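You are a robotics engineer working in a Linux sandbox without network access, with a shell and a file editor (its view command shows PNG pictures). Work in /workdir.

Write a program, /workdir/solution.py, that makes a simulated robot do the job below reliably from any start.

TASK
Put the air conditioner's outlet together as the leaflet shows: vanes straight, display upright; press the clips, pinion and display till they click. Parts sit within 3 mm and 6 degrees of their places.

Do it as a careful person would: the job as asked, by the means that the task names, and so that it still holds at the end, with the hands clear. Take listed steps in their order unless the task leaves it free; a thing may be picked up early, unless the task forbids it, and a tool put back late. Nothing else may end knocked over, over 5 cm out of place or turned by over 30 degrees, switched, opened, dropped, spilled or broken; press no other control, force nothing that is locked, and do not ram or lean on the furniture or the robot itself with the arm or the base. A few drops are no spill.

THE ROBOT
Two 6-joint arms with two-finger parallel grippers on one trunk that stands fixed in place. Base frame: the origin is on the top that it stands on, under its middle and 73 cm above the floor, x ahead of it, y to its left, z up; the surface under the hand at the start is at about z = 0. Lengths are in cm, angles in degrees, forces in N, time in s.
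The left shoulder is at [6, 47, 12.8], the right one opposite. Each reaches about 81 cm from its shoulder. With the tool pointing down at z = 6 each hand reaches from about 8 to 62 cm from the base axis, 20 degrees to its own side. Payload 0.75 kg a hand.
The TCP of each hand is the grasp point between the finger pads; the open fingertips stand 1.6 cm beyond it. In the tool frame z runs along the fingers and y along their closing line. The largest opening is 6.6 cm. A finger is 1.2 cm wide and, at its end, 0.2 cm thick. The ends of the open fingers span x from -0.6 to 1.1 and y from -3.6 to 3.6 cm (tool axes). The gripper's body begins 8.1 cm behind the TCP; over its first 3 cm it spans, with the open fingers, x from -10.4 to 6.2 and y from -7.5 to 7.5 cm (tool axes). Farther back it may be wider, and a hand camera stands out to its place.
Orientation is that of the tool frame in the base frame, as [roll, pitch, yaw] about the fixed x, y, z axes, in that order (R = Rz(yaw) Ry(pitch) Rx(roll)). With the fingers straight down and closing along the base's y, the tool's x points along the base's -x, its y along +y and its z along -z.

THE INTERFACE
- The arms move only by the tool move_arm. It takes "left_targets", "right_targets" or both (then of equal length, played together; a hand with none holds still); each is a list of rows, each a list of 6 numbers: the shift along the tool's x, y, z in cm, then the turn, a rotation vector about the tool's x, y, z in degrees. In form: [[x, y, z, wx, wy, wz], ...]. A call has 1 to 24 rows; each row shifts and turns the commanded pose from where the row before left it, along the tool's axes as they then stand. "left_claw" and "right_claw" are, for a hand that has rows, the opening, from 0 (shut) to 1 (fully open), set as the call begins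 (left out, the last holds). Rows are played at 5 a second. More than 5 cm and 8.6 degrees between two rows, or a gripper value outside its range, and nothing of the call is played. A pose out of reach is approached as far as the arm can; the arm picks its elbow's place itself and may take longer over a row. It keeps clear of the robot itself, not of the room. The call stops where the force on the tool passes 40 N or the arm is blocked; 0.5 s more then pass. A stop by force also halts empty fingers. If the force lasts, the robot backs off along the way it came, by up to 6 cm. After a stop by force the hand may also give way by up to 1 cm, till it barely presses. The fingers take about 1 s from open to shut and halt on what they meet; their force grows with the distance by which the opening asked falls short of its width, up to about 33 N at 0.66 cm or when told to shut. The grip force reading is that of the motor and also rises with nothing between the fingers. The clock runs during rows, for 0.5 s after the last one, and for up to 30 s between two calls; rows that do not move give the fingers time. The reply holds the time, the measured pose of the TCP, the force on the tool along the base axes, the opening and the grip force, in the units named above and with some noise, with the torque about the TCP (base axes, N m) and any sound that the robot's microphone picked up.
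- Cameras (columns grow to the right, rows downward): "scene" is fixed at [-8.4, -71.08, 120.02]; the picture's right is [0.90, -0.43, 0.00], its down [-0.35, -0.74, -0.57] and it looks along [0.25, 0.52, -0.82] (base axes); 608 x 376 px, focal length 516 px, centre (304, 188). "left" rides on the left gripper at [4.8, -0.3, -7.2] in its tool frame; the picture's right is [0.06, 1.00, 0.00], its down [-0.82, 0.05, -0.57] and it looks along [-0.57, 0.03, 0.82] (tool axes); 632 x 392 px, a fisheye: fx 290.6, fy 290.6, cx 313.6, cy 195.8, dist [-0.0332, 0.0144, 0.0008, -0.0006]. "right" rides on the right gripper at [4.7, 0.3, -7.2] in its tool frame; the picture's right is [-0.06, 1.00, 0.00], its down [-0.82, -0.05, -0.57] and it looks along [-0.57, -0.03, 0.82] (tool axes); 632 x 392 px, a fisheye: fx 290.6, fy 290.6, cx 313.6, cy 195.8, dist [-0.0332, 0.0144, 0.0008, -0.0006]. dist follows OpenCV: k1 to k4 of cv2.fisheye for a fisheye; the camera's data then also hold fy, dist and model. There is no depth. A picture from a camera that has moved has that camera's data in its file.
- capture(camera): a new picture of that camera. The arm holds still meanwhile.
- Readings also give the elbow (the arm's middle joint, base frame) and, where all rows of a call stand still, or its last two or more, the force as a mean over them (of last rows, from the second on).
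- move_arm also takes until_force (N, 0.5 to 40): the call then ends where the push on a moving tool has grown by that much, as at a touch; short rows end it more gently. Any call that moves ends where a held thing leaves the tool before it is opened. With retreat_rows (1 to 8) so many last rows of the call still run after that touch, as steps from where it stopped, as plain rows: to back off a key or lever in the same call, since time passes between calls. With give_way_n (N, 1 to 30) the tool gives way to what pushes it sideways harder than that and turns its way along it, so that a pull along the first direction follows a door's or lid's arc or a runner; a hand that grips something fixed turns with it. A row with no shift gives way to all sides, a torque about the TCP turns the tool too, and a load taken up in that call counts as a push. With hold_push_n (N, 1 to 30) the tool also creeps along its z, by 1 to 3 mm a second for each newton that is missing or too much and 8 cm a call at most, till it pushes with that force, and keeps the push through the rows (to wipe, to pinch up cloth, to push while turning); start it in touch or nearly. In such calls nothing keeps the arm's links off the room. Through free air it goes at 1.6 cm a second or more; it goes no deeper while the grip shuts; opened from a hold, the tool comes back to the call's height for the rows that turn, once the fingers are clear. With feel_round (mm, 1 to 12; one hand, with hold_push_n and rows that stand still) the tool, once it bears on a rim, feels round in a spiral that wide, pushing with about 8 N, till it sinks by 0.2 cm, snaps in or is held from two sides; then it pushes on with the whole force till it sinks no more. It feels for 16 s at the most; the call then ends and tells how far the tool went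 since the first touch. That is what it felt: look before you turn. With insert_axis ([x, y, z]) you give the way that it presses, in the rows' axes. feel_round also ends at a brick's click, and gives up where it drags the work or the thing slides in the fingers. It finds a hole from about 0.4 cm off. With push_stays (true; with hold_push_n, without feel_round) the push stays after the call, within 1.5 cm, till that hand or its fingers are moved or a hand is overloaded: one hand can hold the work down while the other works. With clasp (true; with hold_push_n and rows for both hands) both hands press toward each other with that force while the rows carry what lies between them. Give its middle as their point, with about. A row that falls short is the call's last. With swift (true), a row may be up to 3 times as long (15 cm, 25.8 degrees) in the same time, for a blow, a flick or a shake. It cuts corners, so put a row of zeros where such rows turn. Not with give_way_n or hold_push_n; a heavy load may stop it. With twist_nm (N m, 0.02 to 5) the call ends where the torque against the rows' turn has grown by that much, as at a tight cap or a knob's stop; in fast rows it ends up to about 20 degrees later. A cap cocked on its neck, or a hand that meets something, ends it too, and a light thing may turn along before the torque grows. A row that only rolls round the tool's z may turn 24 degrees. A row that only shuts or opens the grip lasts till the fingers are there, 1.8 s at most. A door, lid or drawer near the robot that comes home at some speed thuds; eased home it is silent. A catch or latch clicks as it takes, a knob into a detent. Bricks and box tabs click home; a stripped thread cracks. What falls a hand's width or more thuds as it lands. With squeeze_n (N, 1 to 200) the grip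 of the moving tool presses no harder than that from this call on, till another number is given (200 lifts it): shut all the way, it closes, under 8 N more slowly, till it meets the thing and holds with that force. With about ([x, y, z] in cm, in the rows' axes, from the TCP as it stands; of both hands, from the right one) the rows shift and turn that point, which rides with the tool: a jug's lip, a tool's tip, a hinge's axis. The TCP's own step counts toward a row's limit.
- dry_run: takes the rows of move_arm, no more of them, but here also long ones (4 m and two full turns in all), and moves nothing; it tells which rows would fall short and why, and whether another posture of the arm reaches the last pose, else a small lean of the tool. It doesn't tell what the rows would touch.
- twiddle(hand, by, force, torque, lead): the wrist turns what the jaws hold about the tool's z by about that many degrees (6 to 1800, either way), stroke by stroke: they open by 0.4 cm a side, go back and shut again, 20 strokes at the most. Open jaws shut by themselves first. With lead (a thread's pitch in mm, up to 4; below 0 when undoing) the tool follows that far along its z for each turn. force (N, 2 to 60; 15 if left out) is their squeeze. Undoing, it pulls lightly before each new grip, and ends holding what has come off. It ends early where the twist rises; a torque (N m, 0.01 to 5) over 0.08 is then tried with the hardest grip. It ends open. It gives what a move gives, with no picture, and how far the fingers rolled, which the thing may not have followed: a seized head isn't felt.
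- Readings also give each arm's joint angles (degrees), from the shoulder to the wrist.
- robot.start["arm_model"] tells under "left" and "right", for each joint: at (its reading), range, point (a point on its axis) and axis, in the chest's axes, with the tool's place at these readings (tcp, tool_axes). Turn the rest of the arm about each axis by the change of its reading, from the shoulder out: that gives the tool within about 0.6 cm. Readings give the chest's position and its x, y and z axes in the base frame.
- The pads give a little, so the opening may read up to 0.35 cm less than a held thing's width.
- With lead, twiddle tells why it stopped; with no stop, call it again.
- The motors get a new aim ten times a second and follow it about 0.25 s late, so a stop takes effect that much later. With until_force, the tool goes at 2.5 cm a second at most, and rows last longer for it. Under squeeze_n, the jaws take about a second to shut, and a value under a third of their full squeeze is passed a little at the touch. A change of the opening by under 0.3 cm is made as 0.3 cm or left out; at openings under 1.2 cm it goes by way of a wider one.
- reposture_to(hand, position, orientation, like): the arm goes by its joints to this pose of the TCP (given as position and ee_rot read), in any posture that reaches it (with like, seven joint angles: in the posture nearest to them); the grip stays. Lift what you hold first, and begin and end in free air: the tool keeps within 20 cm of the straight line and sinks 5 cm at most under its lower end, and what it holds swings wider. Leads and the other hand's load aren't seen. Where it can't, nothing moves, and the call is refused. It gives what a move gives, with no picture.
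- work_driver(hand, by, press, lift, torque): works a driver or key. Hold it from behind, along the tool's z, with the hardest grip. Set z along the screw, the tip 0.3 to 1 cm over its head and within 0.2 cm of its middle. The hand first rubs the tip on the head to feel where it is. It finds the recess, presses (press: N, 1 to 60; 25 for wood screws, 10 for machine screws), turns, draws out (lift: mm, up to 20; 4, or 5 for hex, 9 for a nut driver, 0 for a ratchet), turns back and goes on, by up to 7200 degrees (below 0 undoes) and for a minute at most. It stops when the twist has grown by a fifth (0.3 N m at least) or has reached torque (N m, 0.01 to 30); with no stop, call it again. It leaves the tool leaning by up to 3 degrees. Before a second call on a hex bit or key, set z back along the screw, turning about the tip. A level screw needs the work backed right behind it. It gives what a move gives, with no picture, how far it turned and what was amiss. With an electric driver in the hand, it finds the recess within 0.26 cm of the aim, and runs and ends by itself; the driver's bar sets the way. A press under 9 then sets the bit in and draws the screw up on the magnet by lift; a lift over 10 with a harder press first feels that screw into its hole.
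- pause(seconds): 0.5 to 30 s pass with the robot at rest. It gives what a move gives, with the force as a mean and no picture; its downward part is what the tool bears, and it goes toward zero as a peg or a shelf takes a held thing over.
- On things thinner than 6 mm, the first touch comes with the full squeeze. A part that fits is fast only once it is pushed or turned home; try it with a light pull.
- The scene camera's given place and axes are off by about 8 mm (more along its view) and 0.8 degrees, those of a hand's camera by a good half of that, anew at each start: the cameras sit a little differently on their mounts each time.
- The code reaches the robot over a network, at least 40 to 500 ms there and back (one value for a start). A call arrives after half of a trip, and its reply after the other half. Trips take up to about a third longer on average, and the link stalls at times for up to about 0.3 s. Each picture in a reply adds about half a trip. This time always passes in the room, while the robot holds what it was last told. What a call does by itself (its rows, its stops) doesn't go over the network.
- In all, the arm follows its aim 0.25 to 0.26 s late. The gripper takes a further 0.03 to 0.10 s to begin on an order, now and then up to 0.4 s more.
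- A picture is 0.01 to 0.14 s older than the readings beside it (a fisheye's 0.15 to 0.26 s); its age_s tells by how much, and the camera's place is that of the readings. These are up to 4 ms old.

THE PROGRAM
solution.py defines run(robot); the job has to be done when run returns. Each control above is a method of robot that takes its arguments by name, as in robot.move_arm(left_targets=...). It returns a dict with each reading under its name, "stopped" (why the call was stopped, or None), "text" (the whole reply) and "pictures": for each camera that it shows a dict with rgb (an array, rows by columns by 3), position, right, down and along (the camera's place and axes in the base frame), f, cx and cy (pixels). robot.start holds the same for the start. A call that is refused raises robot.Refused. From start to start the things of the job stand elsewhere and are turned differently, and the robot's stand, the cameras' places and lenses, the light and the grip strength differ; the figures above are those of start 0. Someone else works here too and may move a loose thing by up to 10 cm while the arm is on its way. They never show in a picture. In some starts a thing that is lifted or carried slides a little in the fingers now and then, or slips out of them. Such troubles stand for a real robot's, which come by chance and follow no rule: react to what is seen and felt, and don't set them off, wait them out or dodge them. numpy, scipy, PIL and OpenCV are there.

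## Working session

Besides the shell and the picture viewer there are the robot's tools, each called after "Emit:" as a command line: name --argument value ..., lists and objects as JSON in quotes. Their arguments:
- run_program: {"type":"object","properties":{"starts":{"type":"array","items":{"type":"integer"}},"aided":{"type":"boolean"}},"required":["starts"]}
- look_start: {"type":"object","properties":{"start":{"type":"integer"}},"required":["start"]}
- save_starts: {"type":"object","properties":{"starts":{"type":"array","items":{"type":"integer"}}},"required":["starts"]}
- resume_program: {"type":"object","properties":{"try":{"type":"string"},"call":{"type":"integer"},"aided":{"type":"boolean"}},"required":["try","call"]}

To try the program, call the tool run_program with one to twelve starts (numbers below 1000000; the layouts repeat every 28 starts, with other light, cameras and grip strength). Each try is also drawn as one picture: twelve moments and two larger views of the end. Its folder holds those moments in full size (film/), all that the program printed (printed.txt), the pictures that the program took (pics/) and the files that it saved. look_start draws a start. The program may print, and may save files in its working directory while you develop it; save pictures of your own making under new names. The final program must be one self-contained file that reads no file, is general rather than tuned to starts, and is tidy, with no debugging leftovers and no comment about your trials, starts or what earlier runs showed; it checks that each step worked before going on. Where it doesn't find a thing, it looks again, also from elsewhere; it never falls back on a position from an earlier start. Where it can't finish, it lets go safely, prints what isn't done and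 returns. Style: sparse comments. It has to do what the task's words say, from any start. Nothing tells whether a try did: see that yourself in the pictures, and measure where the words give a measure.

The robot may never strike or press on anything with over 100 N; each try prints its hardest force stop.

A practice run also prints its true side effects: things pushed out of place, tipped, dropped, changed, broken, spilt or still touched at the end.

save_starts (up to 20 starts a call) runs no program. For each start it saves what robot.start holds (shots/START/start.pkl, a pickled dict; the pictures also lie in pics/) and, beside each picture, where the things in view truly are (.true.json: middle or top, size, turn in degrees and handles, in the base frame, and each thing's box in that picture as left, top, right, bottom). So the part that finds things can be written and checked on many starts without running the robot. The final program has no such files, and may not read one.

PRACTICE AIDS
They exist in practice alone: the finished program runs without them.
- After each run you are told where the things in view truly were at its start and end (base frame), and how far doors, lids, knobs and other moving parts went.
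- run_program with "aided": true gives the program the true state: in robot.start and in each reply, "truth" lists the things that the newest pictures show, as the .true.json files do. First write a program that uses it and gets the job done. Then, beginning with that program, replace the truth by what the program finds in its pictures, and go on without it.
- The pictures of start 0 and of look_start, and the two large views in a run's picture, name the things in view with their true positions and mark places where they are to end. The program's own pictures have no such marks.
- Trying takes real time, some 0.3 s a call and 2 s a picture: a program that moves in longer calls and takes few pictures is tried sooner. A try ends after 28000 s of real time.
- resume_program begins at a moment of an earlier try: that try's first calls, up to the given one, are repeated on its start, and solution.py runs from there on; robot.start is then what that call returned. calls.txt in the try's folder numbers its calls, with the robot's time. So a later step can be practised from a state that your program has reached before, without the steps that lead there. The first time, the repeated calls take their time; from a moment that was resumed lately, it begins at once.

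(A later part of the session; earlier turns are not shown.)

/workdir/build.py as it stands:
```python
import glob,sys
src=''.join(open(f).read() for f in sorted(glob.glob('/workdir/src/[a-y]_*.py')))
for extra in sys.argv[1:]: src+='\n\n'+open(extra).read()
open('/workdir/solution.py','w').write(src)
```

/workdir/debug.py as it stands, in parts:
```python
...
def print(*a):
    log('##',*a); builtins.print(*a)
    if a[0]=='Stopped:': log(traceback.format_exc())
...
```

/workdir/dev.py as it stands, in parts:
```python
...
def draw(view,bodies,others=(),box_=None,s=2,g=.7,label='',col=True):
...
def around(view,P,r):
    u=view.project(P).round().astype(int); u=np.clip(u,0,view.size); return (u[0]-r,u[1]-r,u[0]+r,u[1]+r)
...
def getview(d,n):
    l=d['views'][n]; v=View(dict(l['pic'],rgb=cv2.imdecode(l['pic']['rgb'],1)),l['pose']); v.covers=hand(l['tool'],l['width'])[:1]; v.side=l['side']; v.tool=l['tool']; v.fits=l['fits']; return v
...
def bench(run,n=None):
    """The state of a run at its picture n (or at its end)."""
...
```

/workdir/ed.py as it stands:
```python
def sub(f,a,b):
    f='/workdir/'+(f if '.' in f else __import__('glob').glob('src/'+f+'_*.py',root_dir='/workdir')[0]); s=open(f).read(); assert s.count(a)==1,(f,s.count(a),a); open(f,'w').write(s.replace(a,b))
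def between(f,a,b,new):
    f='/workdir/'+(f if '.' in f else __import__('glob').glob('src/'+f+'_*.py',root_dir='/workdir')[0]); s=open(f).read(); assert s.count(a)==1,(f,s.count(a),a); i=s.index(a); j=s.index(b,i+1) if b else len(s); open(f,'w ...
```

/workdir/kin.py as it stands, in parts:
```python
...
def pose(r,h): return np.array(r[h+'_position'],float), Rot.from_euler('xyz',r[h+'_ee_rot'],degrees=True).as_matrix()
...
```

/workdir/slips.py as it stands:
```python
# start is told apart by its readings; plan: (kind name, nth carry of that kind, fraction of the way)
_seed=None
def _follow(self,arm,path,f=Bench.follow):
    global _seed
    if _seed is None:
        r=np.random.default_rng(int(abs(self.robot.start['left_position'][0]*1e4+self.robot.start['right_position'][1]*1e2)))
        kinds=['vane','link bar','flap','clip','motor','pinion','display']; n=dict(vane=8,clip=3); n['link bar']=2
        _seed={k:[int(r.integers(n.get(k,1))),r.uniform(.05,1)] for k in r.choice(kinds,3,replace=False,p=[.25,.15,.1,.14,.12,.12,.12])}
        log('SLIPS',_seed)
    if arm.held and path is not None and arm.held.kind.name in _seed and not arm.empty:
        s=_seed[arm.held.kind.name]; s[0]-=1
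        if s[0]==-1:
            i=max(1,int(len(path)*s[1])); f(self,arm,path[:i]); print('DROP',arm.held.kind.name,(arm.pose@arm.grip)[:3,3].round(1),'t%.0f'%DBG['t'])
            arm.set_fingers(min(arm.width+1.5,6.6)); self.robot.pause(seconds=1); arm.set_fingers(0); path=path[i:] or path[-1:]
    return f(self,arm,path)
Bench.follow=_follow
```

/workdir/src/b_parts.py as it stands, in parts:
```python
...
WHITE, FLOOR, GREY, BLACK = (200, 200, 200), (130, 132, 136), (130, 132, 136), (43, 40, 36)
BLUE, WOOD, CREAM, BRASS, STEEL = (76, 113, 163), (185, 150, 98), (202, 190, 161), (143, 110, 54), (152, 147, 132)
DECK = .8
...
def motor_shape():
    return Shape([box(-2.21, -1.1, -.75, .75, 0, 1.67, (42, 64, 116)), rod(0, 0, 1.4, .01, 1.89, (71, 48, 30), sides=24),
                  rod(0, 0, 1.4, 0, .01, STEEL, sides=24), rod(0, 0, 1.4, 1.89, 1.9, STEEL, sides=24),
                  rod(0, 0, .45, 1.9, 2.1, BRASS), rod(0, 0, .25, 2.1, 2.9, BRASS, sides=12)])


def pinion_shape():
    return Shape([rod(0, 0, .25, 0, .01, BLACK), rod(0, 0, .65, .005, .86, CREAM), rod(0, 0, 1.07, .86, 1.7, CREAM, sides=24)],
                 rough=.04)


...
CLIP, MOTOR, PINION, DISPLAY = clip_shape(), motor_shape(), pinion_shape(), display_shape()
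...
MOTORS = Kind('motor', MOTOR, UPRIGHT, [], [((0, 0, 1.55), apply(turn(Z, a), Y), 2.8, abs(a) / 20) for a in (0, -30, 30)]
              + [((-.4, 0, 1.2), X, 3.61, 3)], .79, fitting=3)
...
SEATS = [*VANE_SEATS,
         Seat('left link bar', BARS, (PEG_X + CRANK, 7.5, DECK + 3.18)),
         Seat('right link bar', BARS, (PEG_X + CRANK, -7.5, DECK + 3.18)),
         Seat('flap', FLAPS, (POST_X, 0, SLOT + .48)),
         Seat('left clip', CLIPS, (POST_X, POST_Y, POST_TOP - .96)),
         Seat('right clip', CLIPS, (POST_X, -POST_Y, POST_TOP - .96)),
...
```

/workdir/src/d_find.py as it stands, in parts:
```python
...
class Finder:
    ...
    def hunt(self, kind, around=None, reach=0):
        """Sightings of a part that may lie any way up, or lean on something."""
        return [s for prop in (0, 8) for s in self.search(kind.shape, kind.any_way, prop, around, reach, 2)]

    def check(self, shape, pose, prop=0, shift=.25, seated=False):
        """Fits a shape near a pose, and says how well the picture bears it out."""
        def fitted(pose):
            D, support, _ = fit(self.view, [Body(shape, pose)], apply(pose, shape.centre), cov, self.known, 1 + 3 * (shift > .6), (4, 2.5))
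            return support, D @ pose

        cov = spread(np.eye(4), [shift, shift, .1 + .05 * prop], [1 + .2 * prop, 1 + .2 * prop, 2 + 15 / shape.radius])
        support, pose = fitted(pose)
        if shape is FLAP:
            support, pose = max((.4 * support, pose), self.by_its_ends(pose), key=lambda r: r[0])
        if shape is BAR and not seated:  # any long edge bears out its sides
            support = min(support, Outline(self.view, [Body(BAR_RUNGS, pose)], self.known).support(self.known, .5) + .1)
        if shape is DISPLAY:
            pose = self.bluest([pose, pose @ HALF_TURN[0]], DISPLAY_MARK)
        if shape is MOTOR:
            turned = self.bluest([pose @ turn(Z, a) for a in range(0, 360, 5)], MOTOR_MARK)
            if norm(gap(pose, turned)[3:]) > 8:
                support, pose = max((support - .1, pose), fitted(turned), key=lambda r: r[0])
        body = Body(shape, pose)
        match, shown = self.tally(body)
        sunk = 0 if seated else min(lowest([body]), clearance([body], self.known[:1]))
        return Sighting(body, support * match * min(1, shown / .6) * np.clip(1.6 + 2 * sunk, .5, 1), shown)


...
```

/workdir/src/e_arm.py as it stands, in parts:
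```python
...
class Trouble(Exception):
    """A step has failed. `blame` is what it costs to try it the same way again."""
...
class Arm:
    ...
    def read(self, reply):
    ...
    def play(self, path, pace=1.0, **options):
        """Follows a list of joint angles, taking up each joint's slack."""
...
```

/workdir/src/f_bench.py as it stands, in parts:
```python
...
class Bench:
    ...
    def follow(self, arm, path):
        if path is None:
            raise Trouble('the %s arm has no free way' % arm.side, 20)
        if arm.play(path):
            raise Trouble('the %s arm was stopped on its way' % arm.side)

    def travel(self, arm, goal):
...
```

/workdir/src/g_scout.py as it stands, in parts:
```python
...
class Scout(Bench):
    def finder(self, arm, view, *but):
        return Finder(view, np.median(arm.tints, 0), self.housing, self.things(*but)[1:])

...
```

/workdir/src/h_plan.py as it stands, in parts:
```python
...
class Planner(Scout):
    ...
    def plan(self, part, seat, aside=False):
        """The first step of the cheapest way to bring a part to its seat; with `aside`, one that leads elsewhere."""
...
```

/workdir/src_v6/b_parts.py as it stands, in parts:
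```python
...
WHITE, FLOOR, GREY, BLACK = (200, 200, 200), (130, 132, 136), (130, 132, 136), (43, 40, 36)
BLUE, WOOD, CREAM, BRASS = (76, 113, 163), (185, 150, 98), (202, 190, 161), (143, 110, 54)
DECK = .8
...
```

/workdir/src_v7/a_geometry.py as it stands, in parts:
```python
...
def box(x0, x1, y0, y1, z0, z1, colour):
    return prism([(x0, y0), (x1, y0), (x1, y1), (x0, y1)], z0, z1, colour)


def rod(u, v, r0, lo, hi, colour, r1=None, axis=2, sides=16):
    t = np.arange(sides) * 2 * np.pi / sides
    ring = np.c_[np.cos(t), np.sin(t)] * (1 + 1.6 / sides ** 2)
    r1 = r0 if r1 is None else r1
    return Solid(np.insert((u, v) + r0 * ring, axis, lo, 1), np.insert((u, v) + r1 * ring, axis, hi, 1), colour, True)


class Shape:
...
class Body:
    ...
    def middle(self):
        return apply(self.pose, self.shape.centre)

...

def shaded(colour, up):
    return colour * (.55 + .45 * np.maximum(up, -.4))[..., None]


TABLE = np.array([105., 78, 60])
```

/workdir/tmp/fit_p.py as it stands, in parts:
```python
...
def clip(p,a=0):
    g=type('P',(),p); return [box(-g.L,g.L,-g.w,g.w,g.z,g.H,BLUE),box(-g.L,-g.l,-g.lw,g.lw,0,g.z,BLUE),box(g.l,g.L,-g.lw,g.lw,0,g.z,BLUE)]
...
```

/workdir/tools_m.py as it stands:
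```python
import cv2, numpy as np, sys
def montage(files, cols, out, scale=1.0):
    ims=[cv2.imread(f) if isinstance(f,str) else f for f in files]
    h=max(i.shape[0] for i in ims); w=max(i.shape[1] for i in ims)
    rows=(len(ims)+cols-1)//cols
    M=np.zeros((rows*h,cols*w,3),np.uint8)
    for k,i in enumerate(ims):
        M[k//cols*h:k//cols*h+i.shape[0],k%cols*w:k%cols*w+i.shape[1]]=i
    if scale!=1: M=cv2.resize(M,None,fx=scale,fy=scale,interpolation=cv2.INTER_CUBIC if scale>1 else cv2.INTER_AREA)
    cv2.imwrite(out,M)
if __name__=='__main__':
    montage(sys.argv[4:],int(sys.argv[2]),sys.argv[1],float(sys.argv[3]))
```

View /workdir/tmp/m.png

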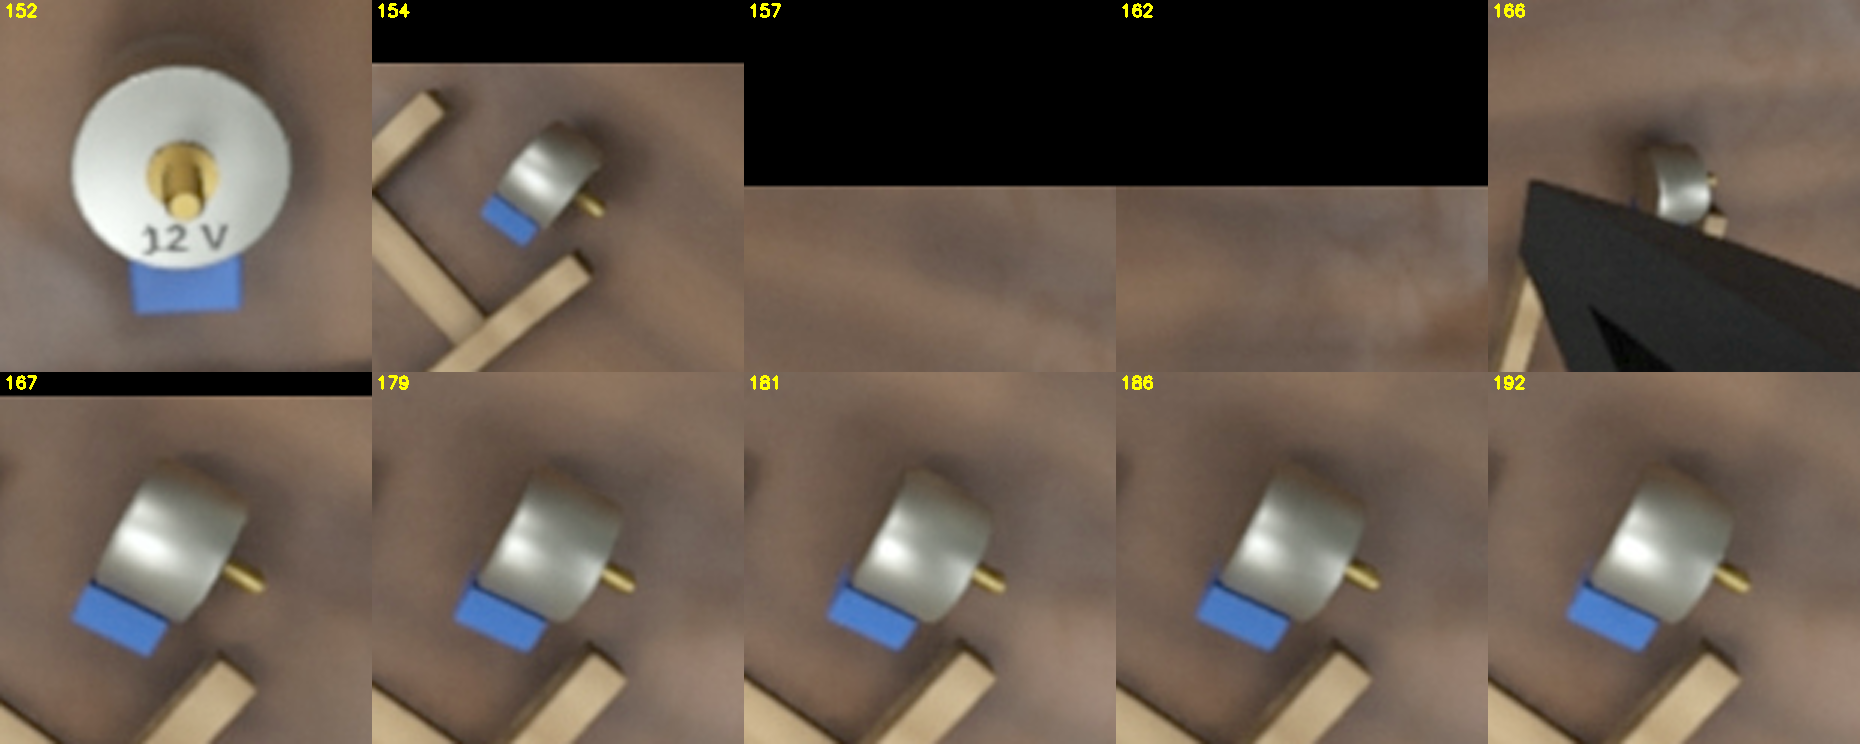

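```bash
cd /workdir && export OMP_NUM_THREADS=1 OPENBLAS_NUM_THREADS=1 && python3 - <<'E'
from ed import *
between('a',"def shaded(","TABLE = ",'''def shaded(colour, up):
    """Polished steel mirrors the table, except where it faces up."""
    mirrored = (colour == STEEL).all(-1) * np.clip((.6 - up) / .25, 0, 1)
    return (colour + mirrored[..., None] * (.65 * TABLE - colour)) * (.55 + .45 * np.maximum(up, -.4))[..., None]


''')
sub('a',"TABLE = np.array([105., 78, 60])","TABLE, STEEL = np.array([105., 78, 60]), np.array([152., 147, 132])")
sub('b',"BLUE, WOOD, CREAM, BRASS, STEEL = (76, 113, 163), (185, 150, 98), (202, 190, 161), (143, 110, 54), (152, 147, 132)","BLUE, WOOD, CREAM, BRASS = (76, 113, 163), (185, 150, 98), (202, 190, 161), (143, 110, 54)")
between('b',"    return Shape([box(-2.21,","def pinion_shape",'''    return Shape([box(-2.21, -1.1, -.75, .75, 0, 1.67, (42, 64, 116)), rod(0, 0, 1.4, 0, 1.9, STEEL, sides=24),
                  rod(0, 0, .45, 1.9, 2.1, BRASS), rod(0, 0, .25, 2.1, 2.9, BRASS, sides=12)])


''')
E
cat > tmp/a.py <<'E'
exec(open('dev.py').read())
ims=[]
print([np.round(s[2,:3],2) for s in MOTORS.any_way])
for n in (154,166,167,178,179,180,181,186,192,203):
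    b,d=bench('031_start138',n); v=getview(d,n); p=b.parts[13]; p.pose=None
    f=b.finder(getattr(b,v.side),v); t=time.time(); S=sorted(f.hunt(MOTORS),reverse=True)
    print(n,'%.1f'%(time.time()-t),[(round(s.merit,2),s.middle.round(1).tolist(),s.pose[2,:3].round(1).tolist()) for s in S[:3]])
    if S: ims.append(draw(v,[Body(MOTOR,S[0].pose)],v.covers,around(v,S[0].middle,62),s=3,label='%d %.2f'%(n,S[0].merit)))
    if n==186: best=S[0]
montage(ims,5,'tmp/m.png')
p.pose=best.pose
for i in range(3):
    s=b.plan(p,SEATS[13]); T=p.pose@s.grasp; print(T[:3,2],T[:3,1],s.width,s.final,s.end[:3,3],s.place.pose[2,:3]); p.pose=s.place.pose
    if s.final: break
E
python3 tmp/a.py
```

```text
[array([1., 0., 0.]), array([ 0.53,  0.  , -0.85]), array([0.31, 0.95, 0.  ]), array([ 0.31, -0.95,  0.  ]), array([ 0.3 ,  0.59, -0.75]), array([ 0.3 , -0.59, -0.75]), array([0., 0., 1.]), array([-0.61,  0.25, -0.75]), array([-0.61, -0.25, -0.75]), array([-0.92,  0.38,  0.  ]), array([-0.92, -0.38,  0.  ])]
154 1.4 [(np.float64(0.6), [27.6, -34.4, 1.5], [-0.3, 1.0, -0.0]), (np.float64(0.55), [27.7, -34.4, 1.2], [-0.3, 1.0, -0.0]), (np.float64(0.48), [27.7, -35.4, 1.3], [-0.4, -0.9, -0.1])]
166 1.5 [(np.float64(0.35), [27.9, -35.5, 2.3], [-0.0, 0.3, 0.9]), (np.float64(0.3), [28.1, -34.9, 1.3], [0.3, -1.0, 0.0]), (np.float64(0.3), [28.0, -35.0, 1.0], [0.3, -1.0, -0.1])]
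167 1.0 [(np.float64(0.58), [27.8, -34.5, 1.3], [-0.2, 1.0, -0.0]), (np.float64(0.57), [27.7, -34.4, 1.2], [0.0, 1.0, 0.0]), (np.float64(0.57), [27.7, -34.5, 1.4], [-0.1, 1.0, -0.0])]
178 1.8 [(np.float64(0.72), [27.7, -35.6, 1.8], [0.1, -1.0, 0.1]), (np.float64(0.68), [27.7, -34.4, 1.3], [0.1, 1.0, 0.0]), (np.float64(0.63), [27.8, -34.4, 1.4], [0.1, 1.0, -0.0])]
179 1.0 [(np.float64(0.44), [27.6, -34.4, 1.4], [-0.1, 1.0, 0.0]), (np.float64(0.43), [27.6, -34.5, 1.4], [-0.0, 1.0, 0.0]), (np.float64(0.31), [27.6, -35.5, 1.4], [0.4, -0.9, 0.0])]
180 2.3 [(np.float64(0.65), [27.8, -34.5, 1.3], [0.1, 1.0, 0.0]), (np.float64(0.58), [27.7, -34.5, 1.6], [0.4, 0.9, 0.1]), (np.float64(0.48), [27.6, -35.4, 1.3], [0.3, -1.0, -0.0])]
181 1.5 [(np.float64(0.48), [27.7, -34.5, 1.3], [0.3, 1.0, 0.0]), (np.float64(0.46), [27.6, -34.5, 1.4], [0.3, 0.9, 0.0]), (np.float64(0.44), [27.6, -34.5, 1.6], [-0.2, 1.0, -0.0])]
186 0.7 [(np.float64(0.46), [27.8, -34.4, 1.3], [-0.2, 1.0, 0.0]), (np.float64(0.4), [27.6, -34.5, 1.5], [-0.1, 1.0, -0.0]), (np.float64(0.37), [27.6, -34.5, 1.5], [-0.1, 1.0, -0.0])]
192 1.2 [(np.float64(0.47), [27.7, -34.4, 1.3], [0.3, 1.0, 0.1]), (np.float64(0.44), [27.6, -34.4, 1.4], [-0.2, 1.0, 0.0]), (np.float64(0.42), [27.7, -34.4, 1.5], [-0.3, 1.0, 0.0])]
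203 1.4 [(np.float64(0.29), [26.5, -12.7, 2.1], [0.3, 0.6, -0.7]), (np.float64(0.28), [25.5, -13.2, 1.6], [0.1, 0.7, -0.7]), (np.float64(0.27), [26.5, -12.6, 1.8], [0.4, -0.6, -0.7])]
[ 0.12 -0.56 -0.82] [-0.98  0.09 -0.2 ] 3.61 False [12.74 -8.73  0.02] [0. 0. 1.]
[-0.  0. -1.] [-0.98 -0.17  0.  ] 2.8 True [ 29.76 -19.9    0.8 ] [0. 0. 1.]
```

View /workdir/tmp/m.png

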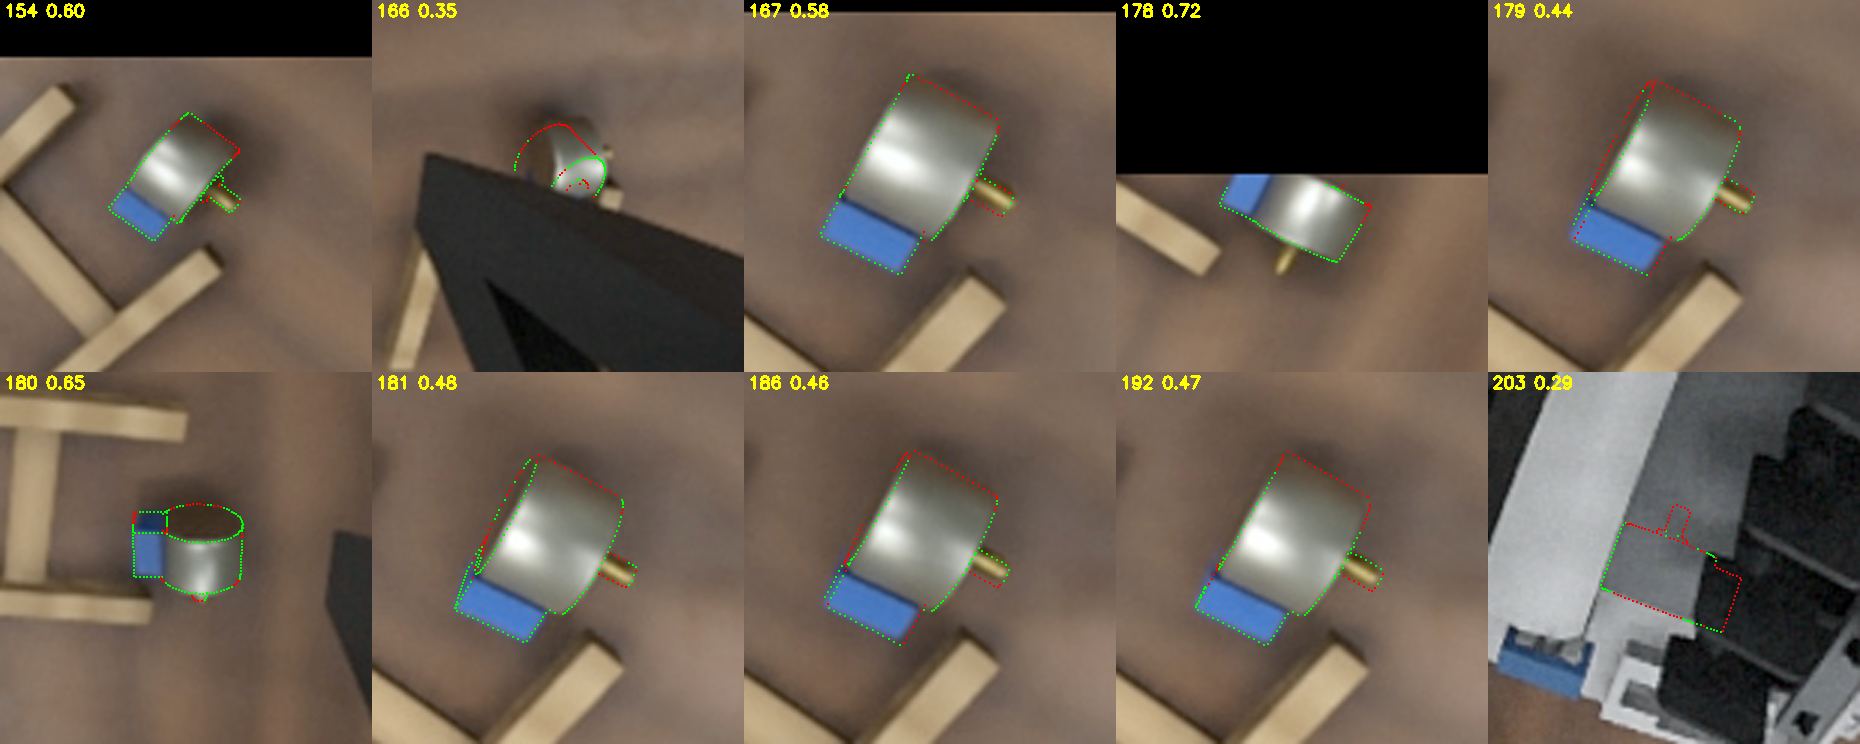

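```bash
cd /workdir && export OMP_NUM_THREADS=1 OPENBLAS_NUM_THREADS=1 && python3 - <<'E'
from ed import *
sub('d',"        if shape is MOTOR:\n","        if shape is MOTOR and abs(pose[2, 2]) > .5:\n")
E
sed -i 's/print(n,.%.1f.%(time.time()-t),\[(round(s.merit,2),/print(n,"%.1f"%(time.time()-t),[("%.2f %.2f"%(s.merit,f.tally(Body(MOTOR,s.pose))[0]),/' tmp/a.py; python3 tmp/a.py; cat tmp/t1.py
```

```text
[array([1., 0., 0.]), array([ 0.53,  0.  , -0.85]), array([0.31, 0.95, 0.  ]), array([ 0.31, -0.95,  0.  ]), array([ 0.3 ,  0.59, -0.75]), array([ 0.3 , -0.59, -0.75]), array([0., 0., 1.]), array([-0.61,  0.25, -0.75]), array([-0.61, -0.25, -0.75]), array([-0.92,  0.38,  0.  ]), array([-0.92, -0.38,  0.  ])]
154 1.0 [('0.64 0.81', [27.7, -34.4, 1.1], [0.2, 1.0, -0.0]), ('0.62 0.81', [27.6, -34.4, 1.3], [0.3, 1.0, -0.0]), ('0.40 0.66', [27.5, -35.4, 1.4], [-0.5, -0.8, -0.0])]
166 1.2 [('0.35 0.75', [27.9, -35.5, 2.3], [-0.0, 0.3, 0.9]), ('0.30 0.76', [28.1, -34.9, 1.3], [0.3, -1.0, 0.0]), ('0.30 0.78', [28.0, -35.0, 1.0], [0.3, -1.0, -0.1])]
167 0.7 [('0.61 0.81', [27.7, -34.5, 1.2], [0.3, 0.9, -0.0]), ('0.59 0.80', [27.6, -34.4, 1.3], [0.3, 1.0, -0.0]), ('0.52 0.79', [27.7, -34.4, 1.4], [0.5, 0.9, 0.1])]
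178 1.3 [('0.65 0.83', [27.7, -34.4, 1.3], [0.3, 1.0, -0.0]), ('0.65 0.77', [27.6, -35.6, 1.7], [0.7, -0.7, 0.1]), ('0.64 0.81', [27.7, -34.4, 1.4], [0.4, 0.9, 0.0])]
179 0.7 [('0.50 0.80', [27.6, -34.4, 1.3], [0.3, 1.0, 0.0]), ('0.50 0.80', [27.6, -34.4, 1.3], [0.3, 1.0, 0.0]), ('0.39 0.75', [27.6, -35.5, 1.4], [0.4, -0.9, 0.0])]
180 1.5 [('0.58 0.85', [27.7, -34.4, 1.3], [0.3, 1.0, 0.0]), ('0.58 0.83', [27.7, -34.5, 1.6], [0.4, 0.9, 0.1]), ('0.48 0.80', [27.6, -35.4, 1.3], [0.3, -1.0, -0.0])]
181 1.1 [('0.57 0.83', [27.7, -34.5, 1.3], [0.3, 1.0, 0.0]), ('0.54 0.82', [27.6, -34.5, 1.4], [0.3, 0.9, 0.0]), ('0.51 0.80', [27.6, -34.5, 1.4], [0.3, 0.9, -0.0])]
186 0.5 [('0.48 0.80', [27.6, -34.5, 1.3], [0.3, 1.0, -0.0]), ('0.44 0.78', [27.6, -34.5, 1.4], [0.2, 1.0, -0.1]), ('0.29 0.61', [27.6, -34.4, 1.6], [-0.8, 0.6, 0.1])]
192 0.9 [('0.55 0.80', [27.7, -34.4, 1.3], [0.3, 1.0, 0.1]), ('0.53 0.79', [27.6, -34.4, 1.4], [0.2, 1.0, 0.1]), ('0.48 0.81', [27.7, -34.5, 1.3], [0.3, 1.0, -0.0])]
203 1.4 [('0.29 0.57', [26.5, -12.7, 2.1], [0.3, 0.6, -0.7]), ('0.28 0.70', [25.5, -13.2, 1.6], [0.1, 0.7, -0.7]), ('0.27 0.60', [26.5, -12.6, 1.8], [0.4, -0.6, -0.7])]
[-0.3  -0.41 -0.86] [-0.95  0.03  0.31] 3.61 False [12.64 -8.75  0.04] [0. 0. 1.]
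[-0.  0. -1.] [-0.98 -0.17  0.  ] 2.8 True [ 29.76 -19.9    0.8 ] [0. 0. 1.]
exec(open('dev.py').read())
ims=[]
for run,ns,kind,P in (('029_start78',[169,187,188],MOTORS,(30.1,-24.3,1.1)),('029_start81',[60,68],VANES,(36.5,8.2,.6)),('029_start86',range(84,112),VANES,(17.4,30.2,3.5)),('029_start82',[218,219,241],MOTORS,(28,-27,1)),('029_start82',[254,263,265,266],PINIONS,(32,-16,1.7))):
  for n in ns:
    b,d=bench(run,n); v=getview(d,n); arm=getattr(b,v.side)
    if not v.inside(v.project(np.array(P,float)),10) or norm(v.eye-P)>36: continue
    part=[p for p in b.parts if p.kind is kind and (p.pose is None or norm(p.middle-P)<5.5 and (kind is not VANES or p.pose[2,2]<.9))]
    f=b.finder(arm,v,*part); t=time.time()
    S=sorted(f.search(kind.shape,kind.usual,kind.prop)+f.hunt(kind),reverse=True)
    print(run,n,'%.1fs'%(time.time()-t),[(round(float(s.merit),2),s.middle.round(1).tolist(),round(angle(s.pose[:3,2],Z))) for s in S[:3]])
    ims.append(draw(v,[Body(kind.shape,s.pose) for s in S[:1]],v.covers,around(v,np.array(P),60),s=2.5,label='%s %d'%(run[-2:],n)))
montage(ims,5,'tmp/m.png')
```

```bash
cd /workdir && for r in 031_start82 031_start138 031_start115 030_start110; do echo == $r; grep -v "  cmd\|steer\|> rise\|check " runs/$r/log.txt | grep -B7 -A8 "no free way" | cut -c1-170; done
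```

```text
== 031_start82
PLAN left clip t1907 c1010 right from [ 17.1 -28.4   0.6] lean (-20, 0) w 2.70 -> [13.3 17.9  0. ] lean (55, 0) slop 15 up 0 
[133 r c1013 H 0.79 d[ 0.06 -0.22  0.03]]
     fingers 4.50 -> 4.49 f 0 moved [-0.3 -0.  -0.3]
     fingers 0.00 -> 2.59 f 31 moved [-0.3 -0.2 -0.4]
[134 r c1028 H 0.79 d[0.29 0.45 0.41]]
     grip 0.90 of 0.90 [ 0.02 -0.01  0.01 -0.4   0.86 -0.14] w 2.59
   > set_down
## the right arm has no free way
   > take_stock
[135 r c1031 H 0.83 d[-0.11 -0.16 -0.1 ]]
     grip 0.84 of 0.84 [ 0.   -0.    0.01 -0.41  0.56 -0.21] w 2.59
PLAN left clip t1954 c1031 right from [ 17.3 -29.    6.2] lean (-1, 1) w 2.70 -> [12.8 -9.1  0. ] lean (55, 0) slop 15 up 0 
   > set_down
[136 r c1035 H 0.64 d[ 0.19 -0.5  -0.29]]
     grip 0.83 of 0.46 0.83 [-0.02  0.06 -0.11 -1.99 -6.47 -1.55] w 2.59
   > let_go
== 031_start138
PLAN left clip t1746 c1034 right from [ 17.2 -28.4   0.6] lean (-20, 0) w 2.70 -> [13.3 17.9  0. ] lean (55, 0) slop 15 up 0 
[135 r c1037 H 0.78 d[-0.15 -0.55 -0.21]]
     fingers 4.50 -> 4.48 f 0 moved [-0.3 -0.7 -1.3]
     fingers 0.00 -> 2.59 f 28 moved [-0.3 -0.4 -0.2]
[136 r c1052 H 0.77 d[0.16 0.48 0.37]]
     grip 0.93 of 0.93 [ 0.01 -0.01  0.03 -0.3   1.26  0.14] w 2.59
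   > set_down
## the right arm has no free way
   > take_stock
[137 r c1055 H 0.76 d[-0.27 -0.16 -0.19]]
     grip 0.84 of 0.84 [ 0.01  0.    0.   -0.29 -0.03 -0.27] w 2.59
PLAN left clip t1789 c1055 right from [ 17.2 -28.9   6.1] lean (-1, 1) w 2.70 -> [12.8 -9.1  0. ] lean (55, 0) slop 15 up 0 
   > set_down
[138 r c1059 H 0.51 d[ 0.01 -0.21 -0.28]]
     grip 0.77 of 0.56 0.73 [-0.08 -0.05 -0.01  4.69 -5.89  2.11] w 2.59
   > let_go
== 031_start115
PLAN left clip t1612 c1037 right from [ 36.2 -28.5   0.5] lean (-35, 0) w 2.70 -> [16.  23.9  0. ] lean (50, 0) slop 5 up 0 
[137 r c1040 H 0.71 d[ 0.1  -0.68 -0.22]]
     fingers 4.50 -> 4.49 f 0 moved [-0.4 -0.1 -0.7]
     fingers 0.00 -> 2.60 f 33 moved [-0.2  0.  -0.2]
[138 r c1056 H 0.73 d[0.14 0.14 0.54]]
     grip 0.93 of 0.93 [ 0.03 -0.    0.02 -0.15  0.15  0.41] w 2.60
   > set_down
## the right arm has no free way
   > take_stock
[139 r c1059 H 0.75 d[-0.15 -0.01  0.19]]
     grip 0.87 of 0.87 [-0.03 -0.   -0.01  0.    0.83 -0.52] w 2.60
PLAN left clip t1655 c1059 right from [ 35.9 -28.8   5.8] lean (-1, 1) w 2.70 -> [16.  23.9  0. ] lean (50, 0) slop 5 up 0 
   > set_down
[140 r c1063 H 0.27 d[-0.32 -0.04 -0.61]]
     grip 0.91 of 0.92 [ 0.    0.    0.   -0.   -1.9   0.04] w 2.60
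   > let_go
== 030_start110
PLAN left clip t2029 c1103 right from [ 17.2 -28.4   0.5] lean (-20, 0) w 2.70 -> [12.3 18.4  0. ] lean (55, 0) slop 15 up 0 
[143 r c1106 H 0.82 d[-0.22 -0.77 -0.09]]
     fingers 4.50 -> 4.46 f 0 moved [-0.6 -0.4 -0.6]
     fingers 0.00 -> 2.57 f 33 moved [ 0.1 -0.2 -0. ]
[144 r c1121 H 0.85 d[0.33 0.38 0.41]]
     grip 0.94 of 0.94 [ 0.   -0.03  0.   -0.34  0.85 -0.38] w 2.57
   > set_down
## the right arm has no free way
   > take_stock
[145 r c1124 H 0.84 d[-0.2  -0.16  0.22]]
     grip 0.90 of 0.90 [ 0.01  0.   -0.01  0.06  0.17 -0.12] w 2.57
PLAN left clip t2082 c1124 right from [ 17.3 -28.9   6.1] lean (-1, 0) w 2.70 -> [12.8 -9.1  0. ] lean (55, 0) slop 15 up 0 
   > set_down
[146 r c1128 H 0.50 d[ 0.02 -0.23 -0.31]]
     grip 0.69 of 0.62 0.79 [ 0.    0.01  0.01  0.04 -0.2   0.05] w 2.57
   > let_go
```

```bash
cd /workdir && python3 - <<'E'
from ed import *
sub('f',"""        if arm.play(path):
            raise Trouble('the %s arm was stopped on its way' % arm.side)
""","""        reason = arm.play(path)
        if reason:
            raise Trouble(reason, 0 if 'left the tool' in reason else 3)
""")
E
python3 build.py debug.py slips.py
```

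```text
(no output)
```

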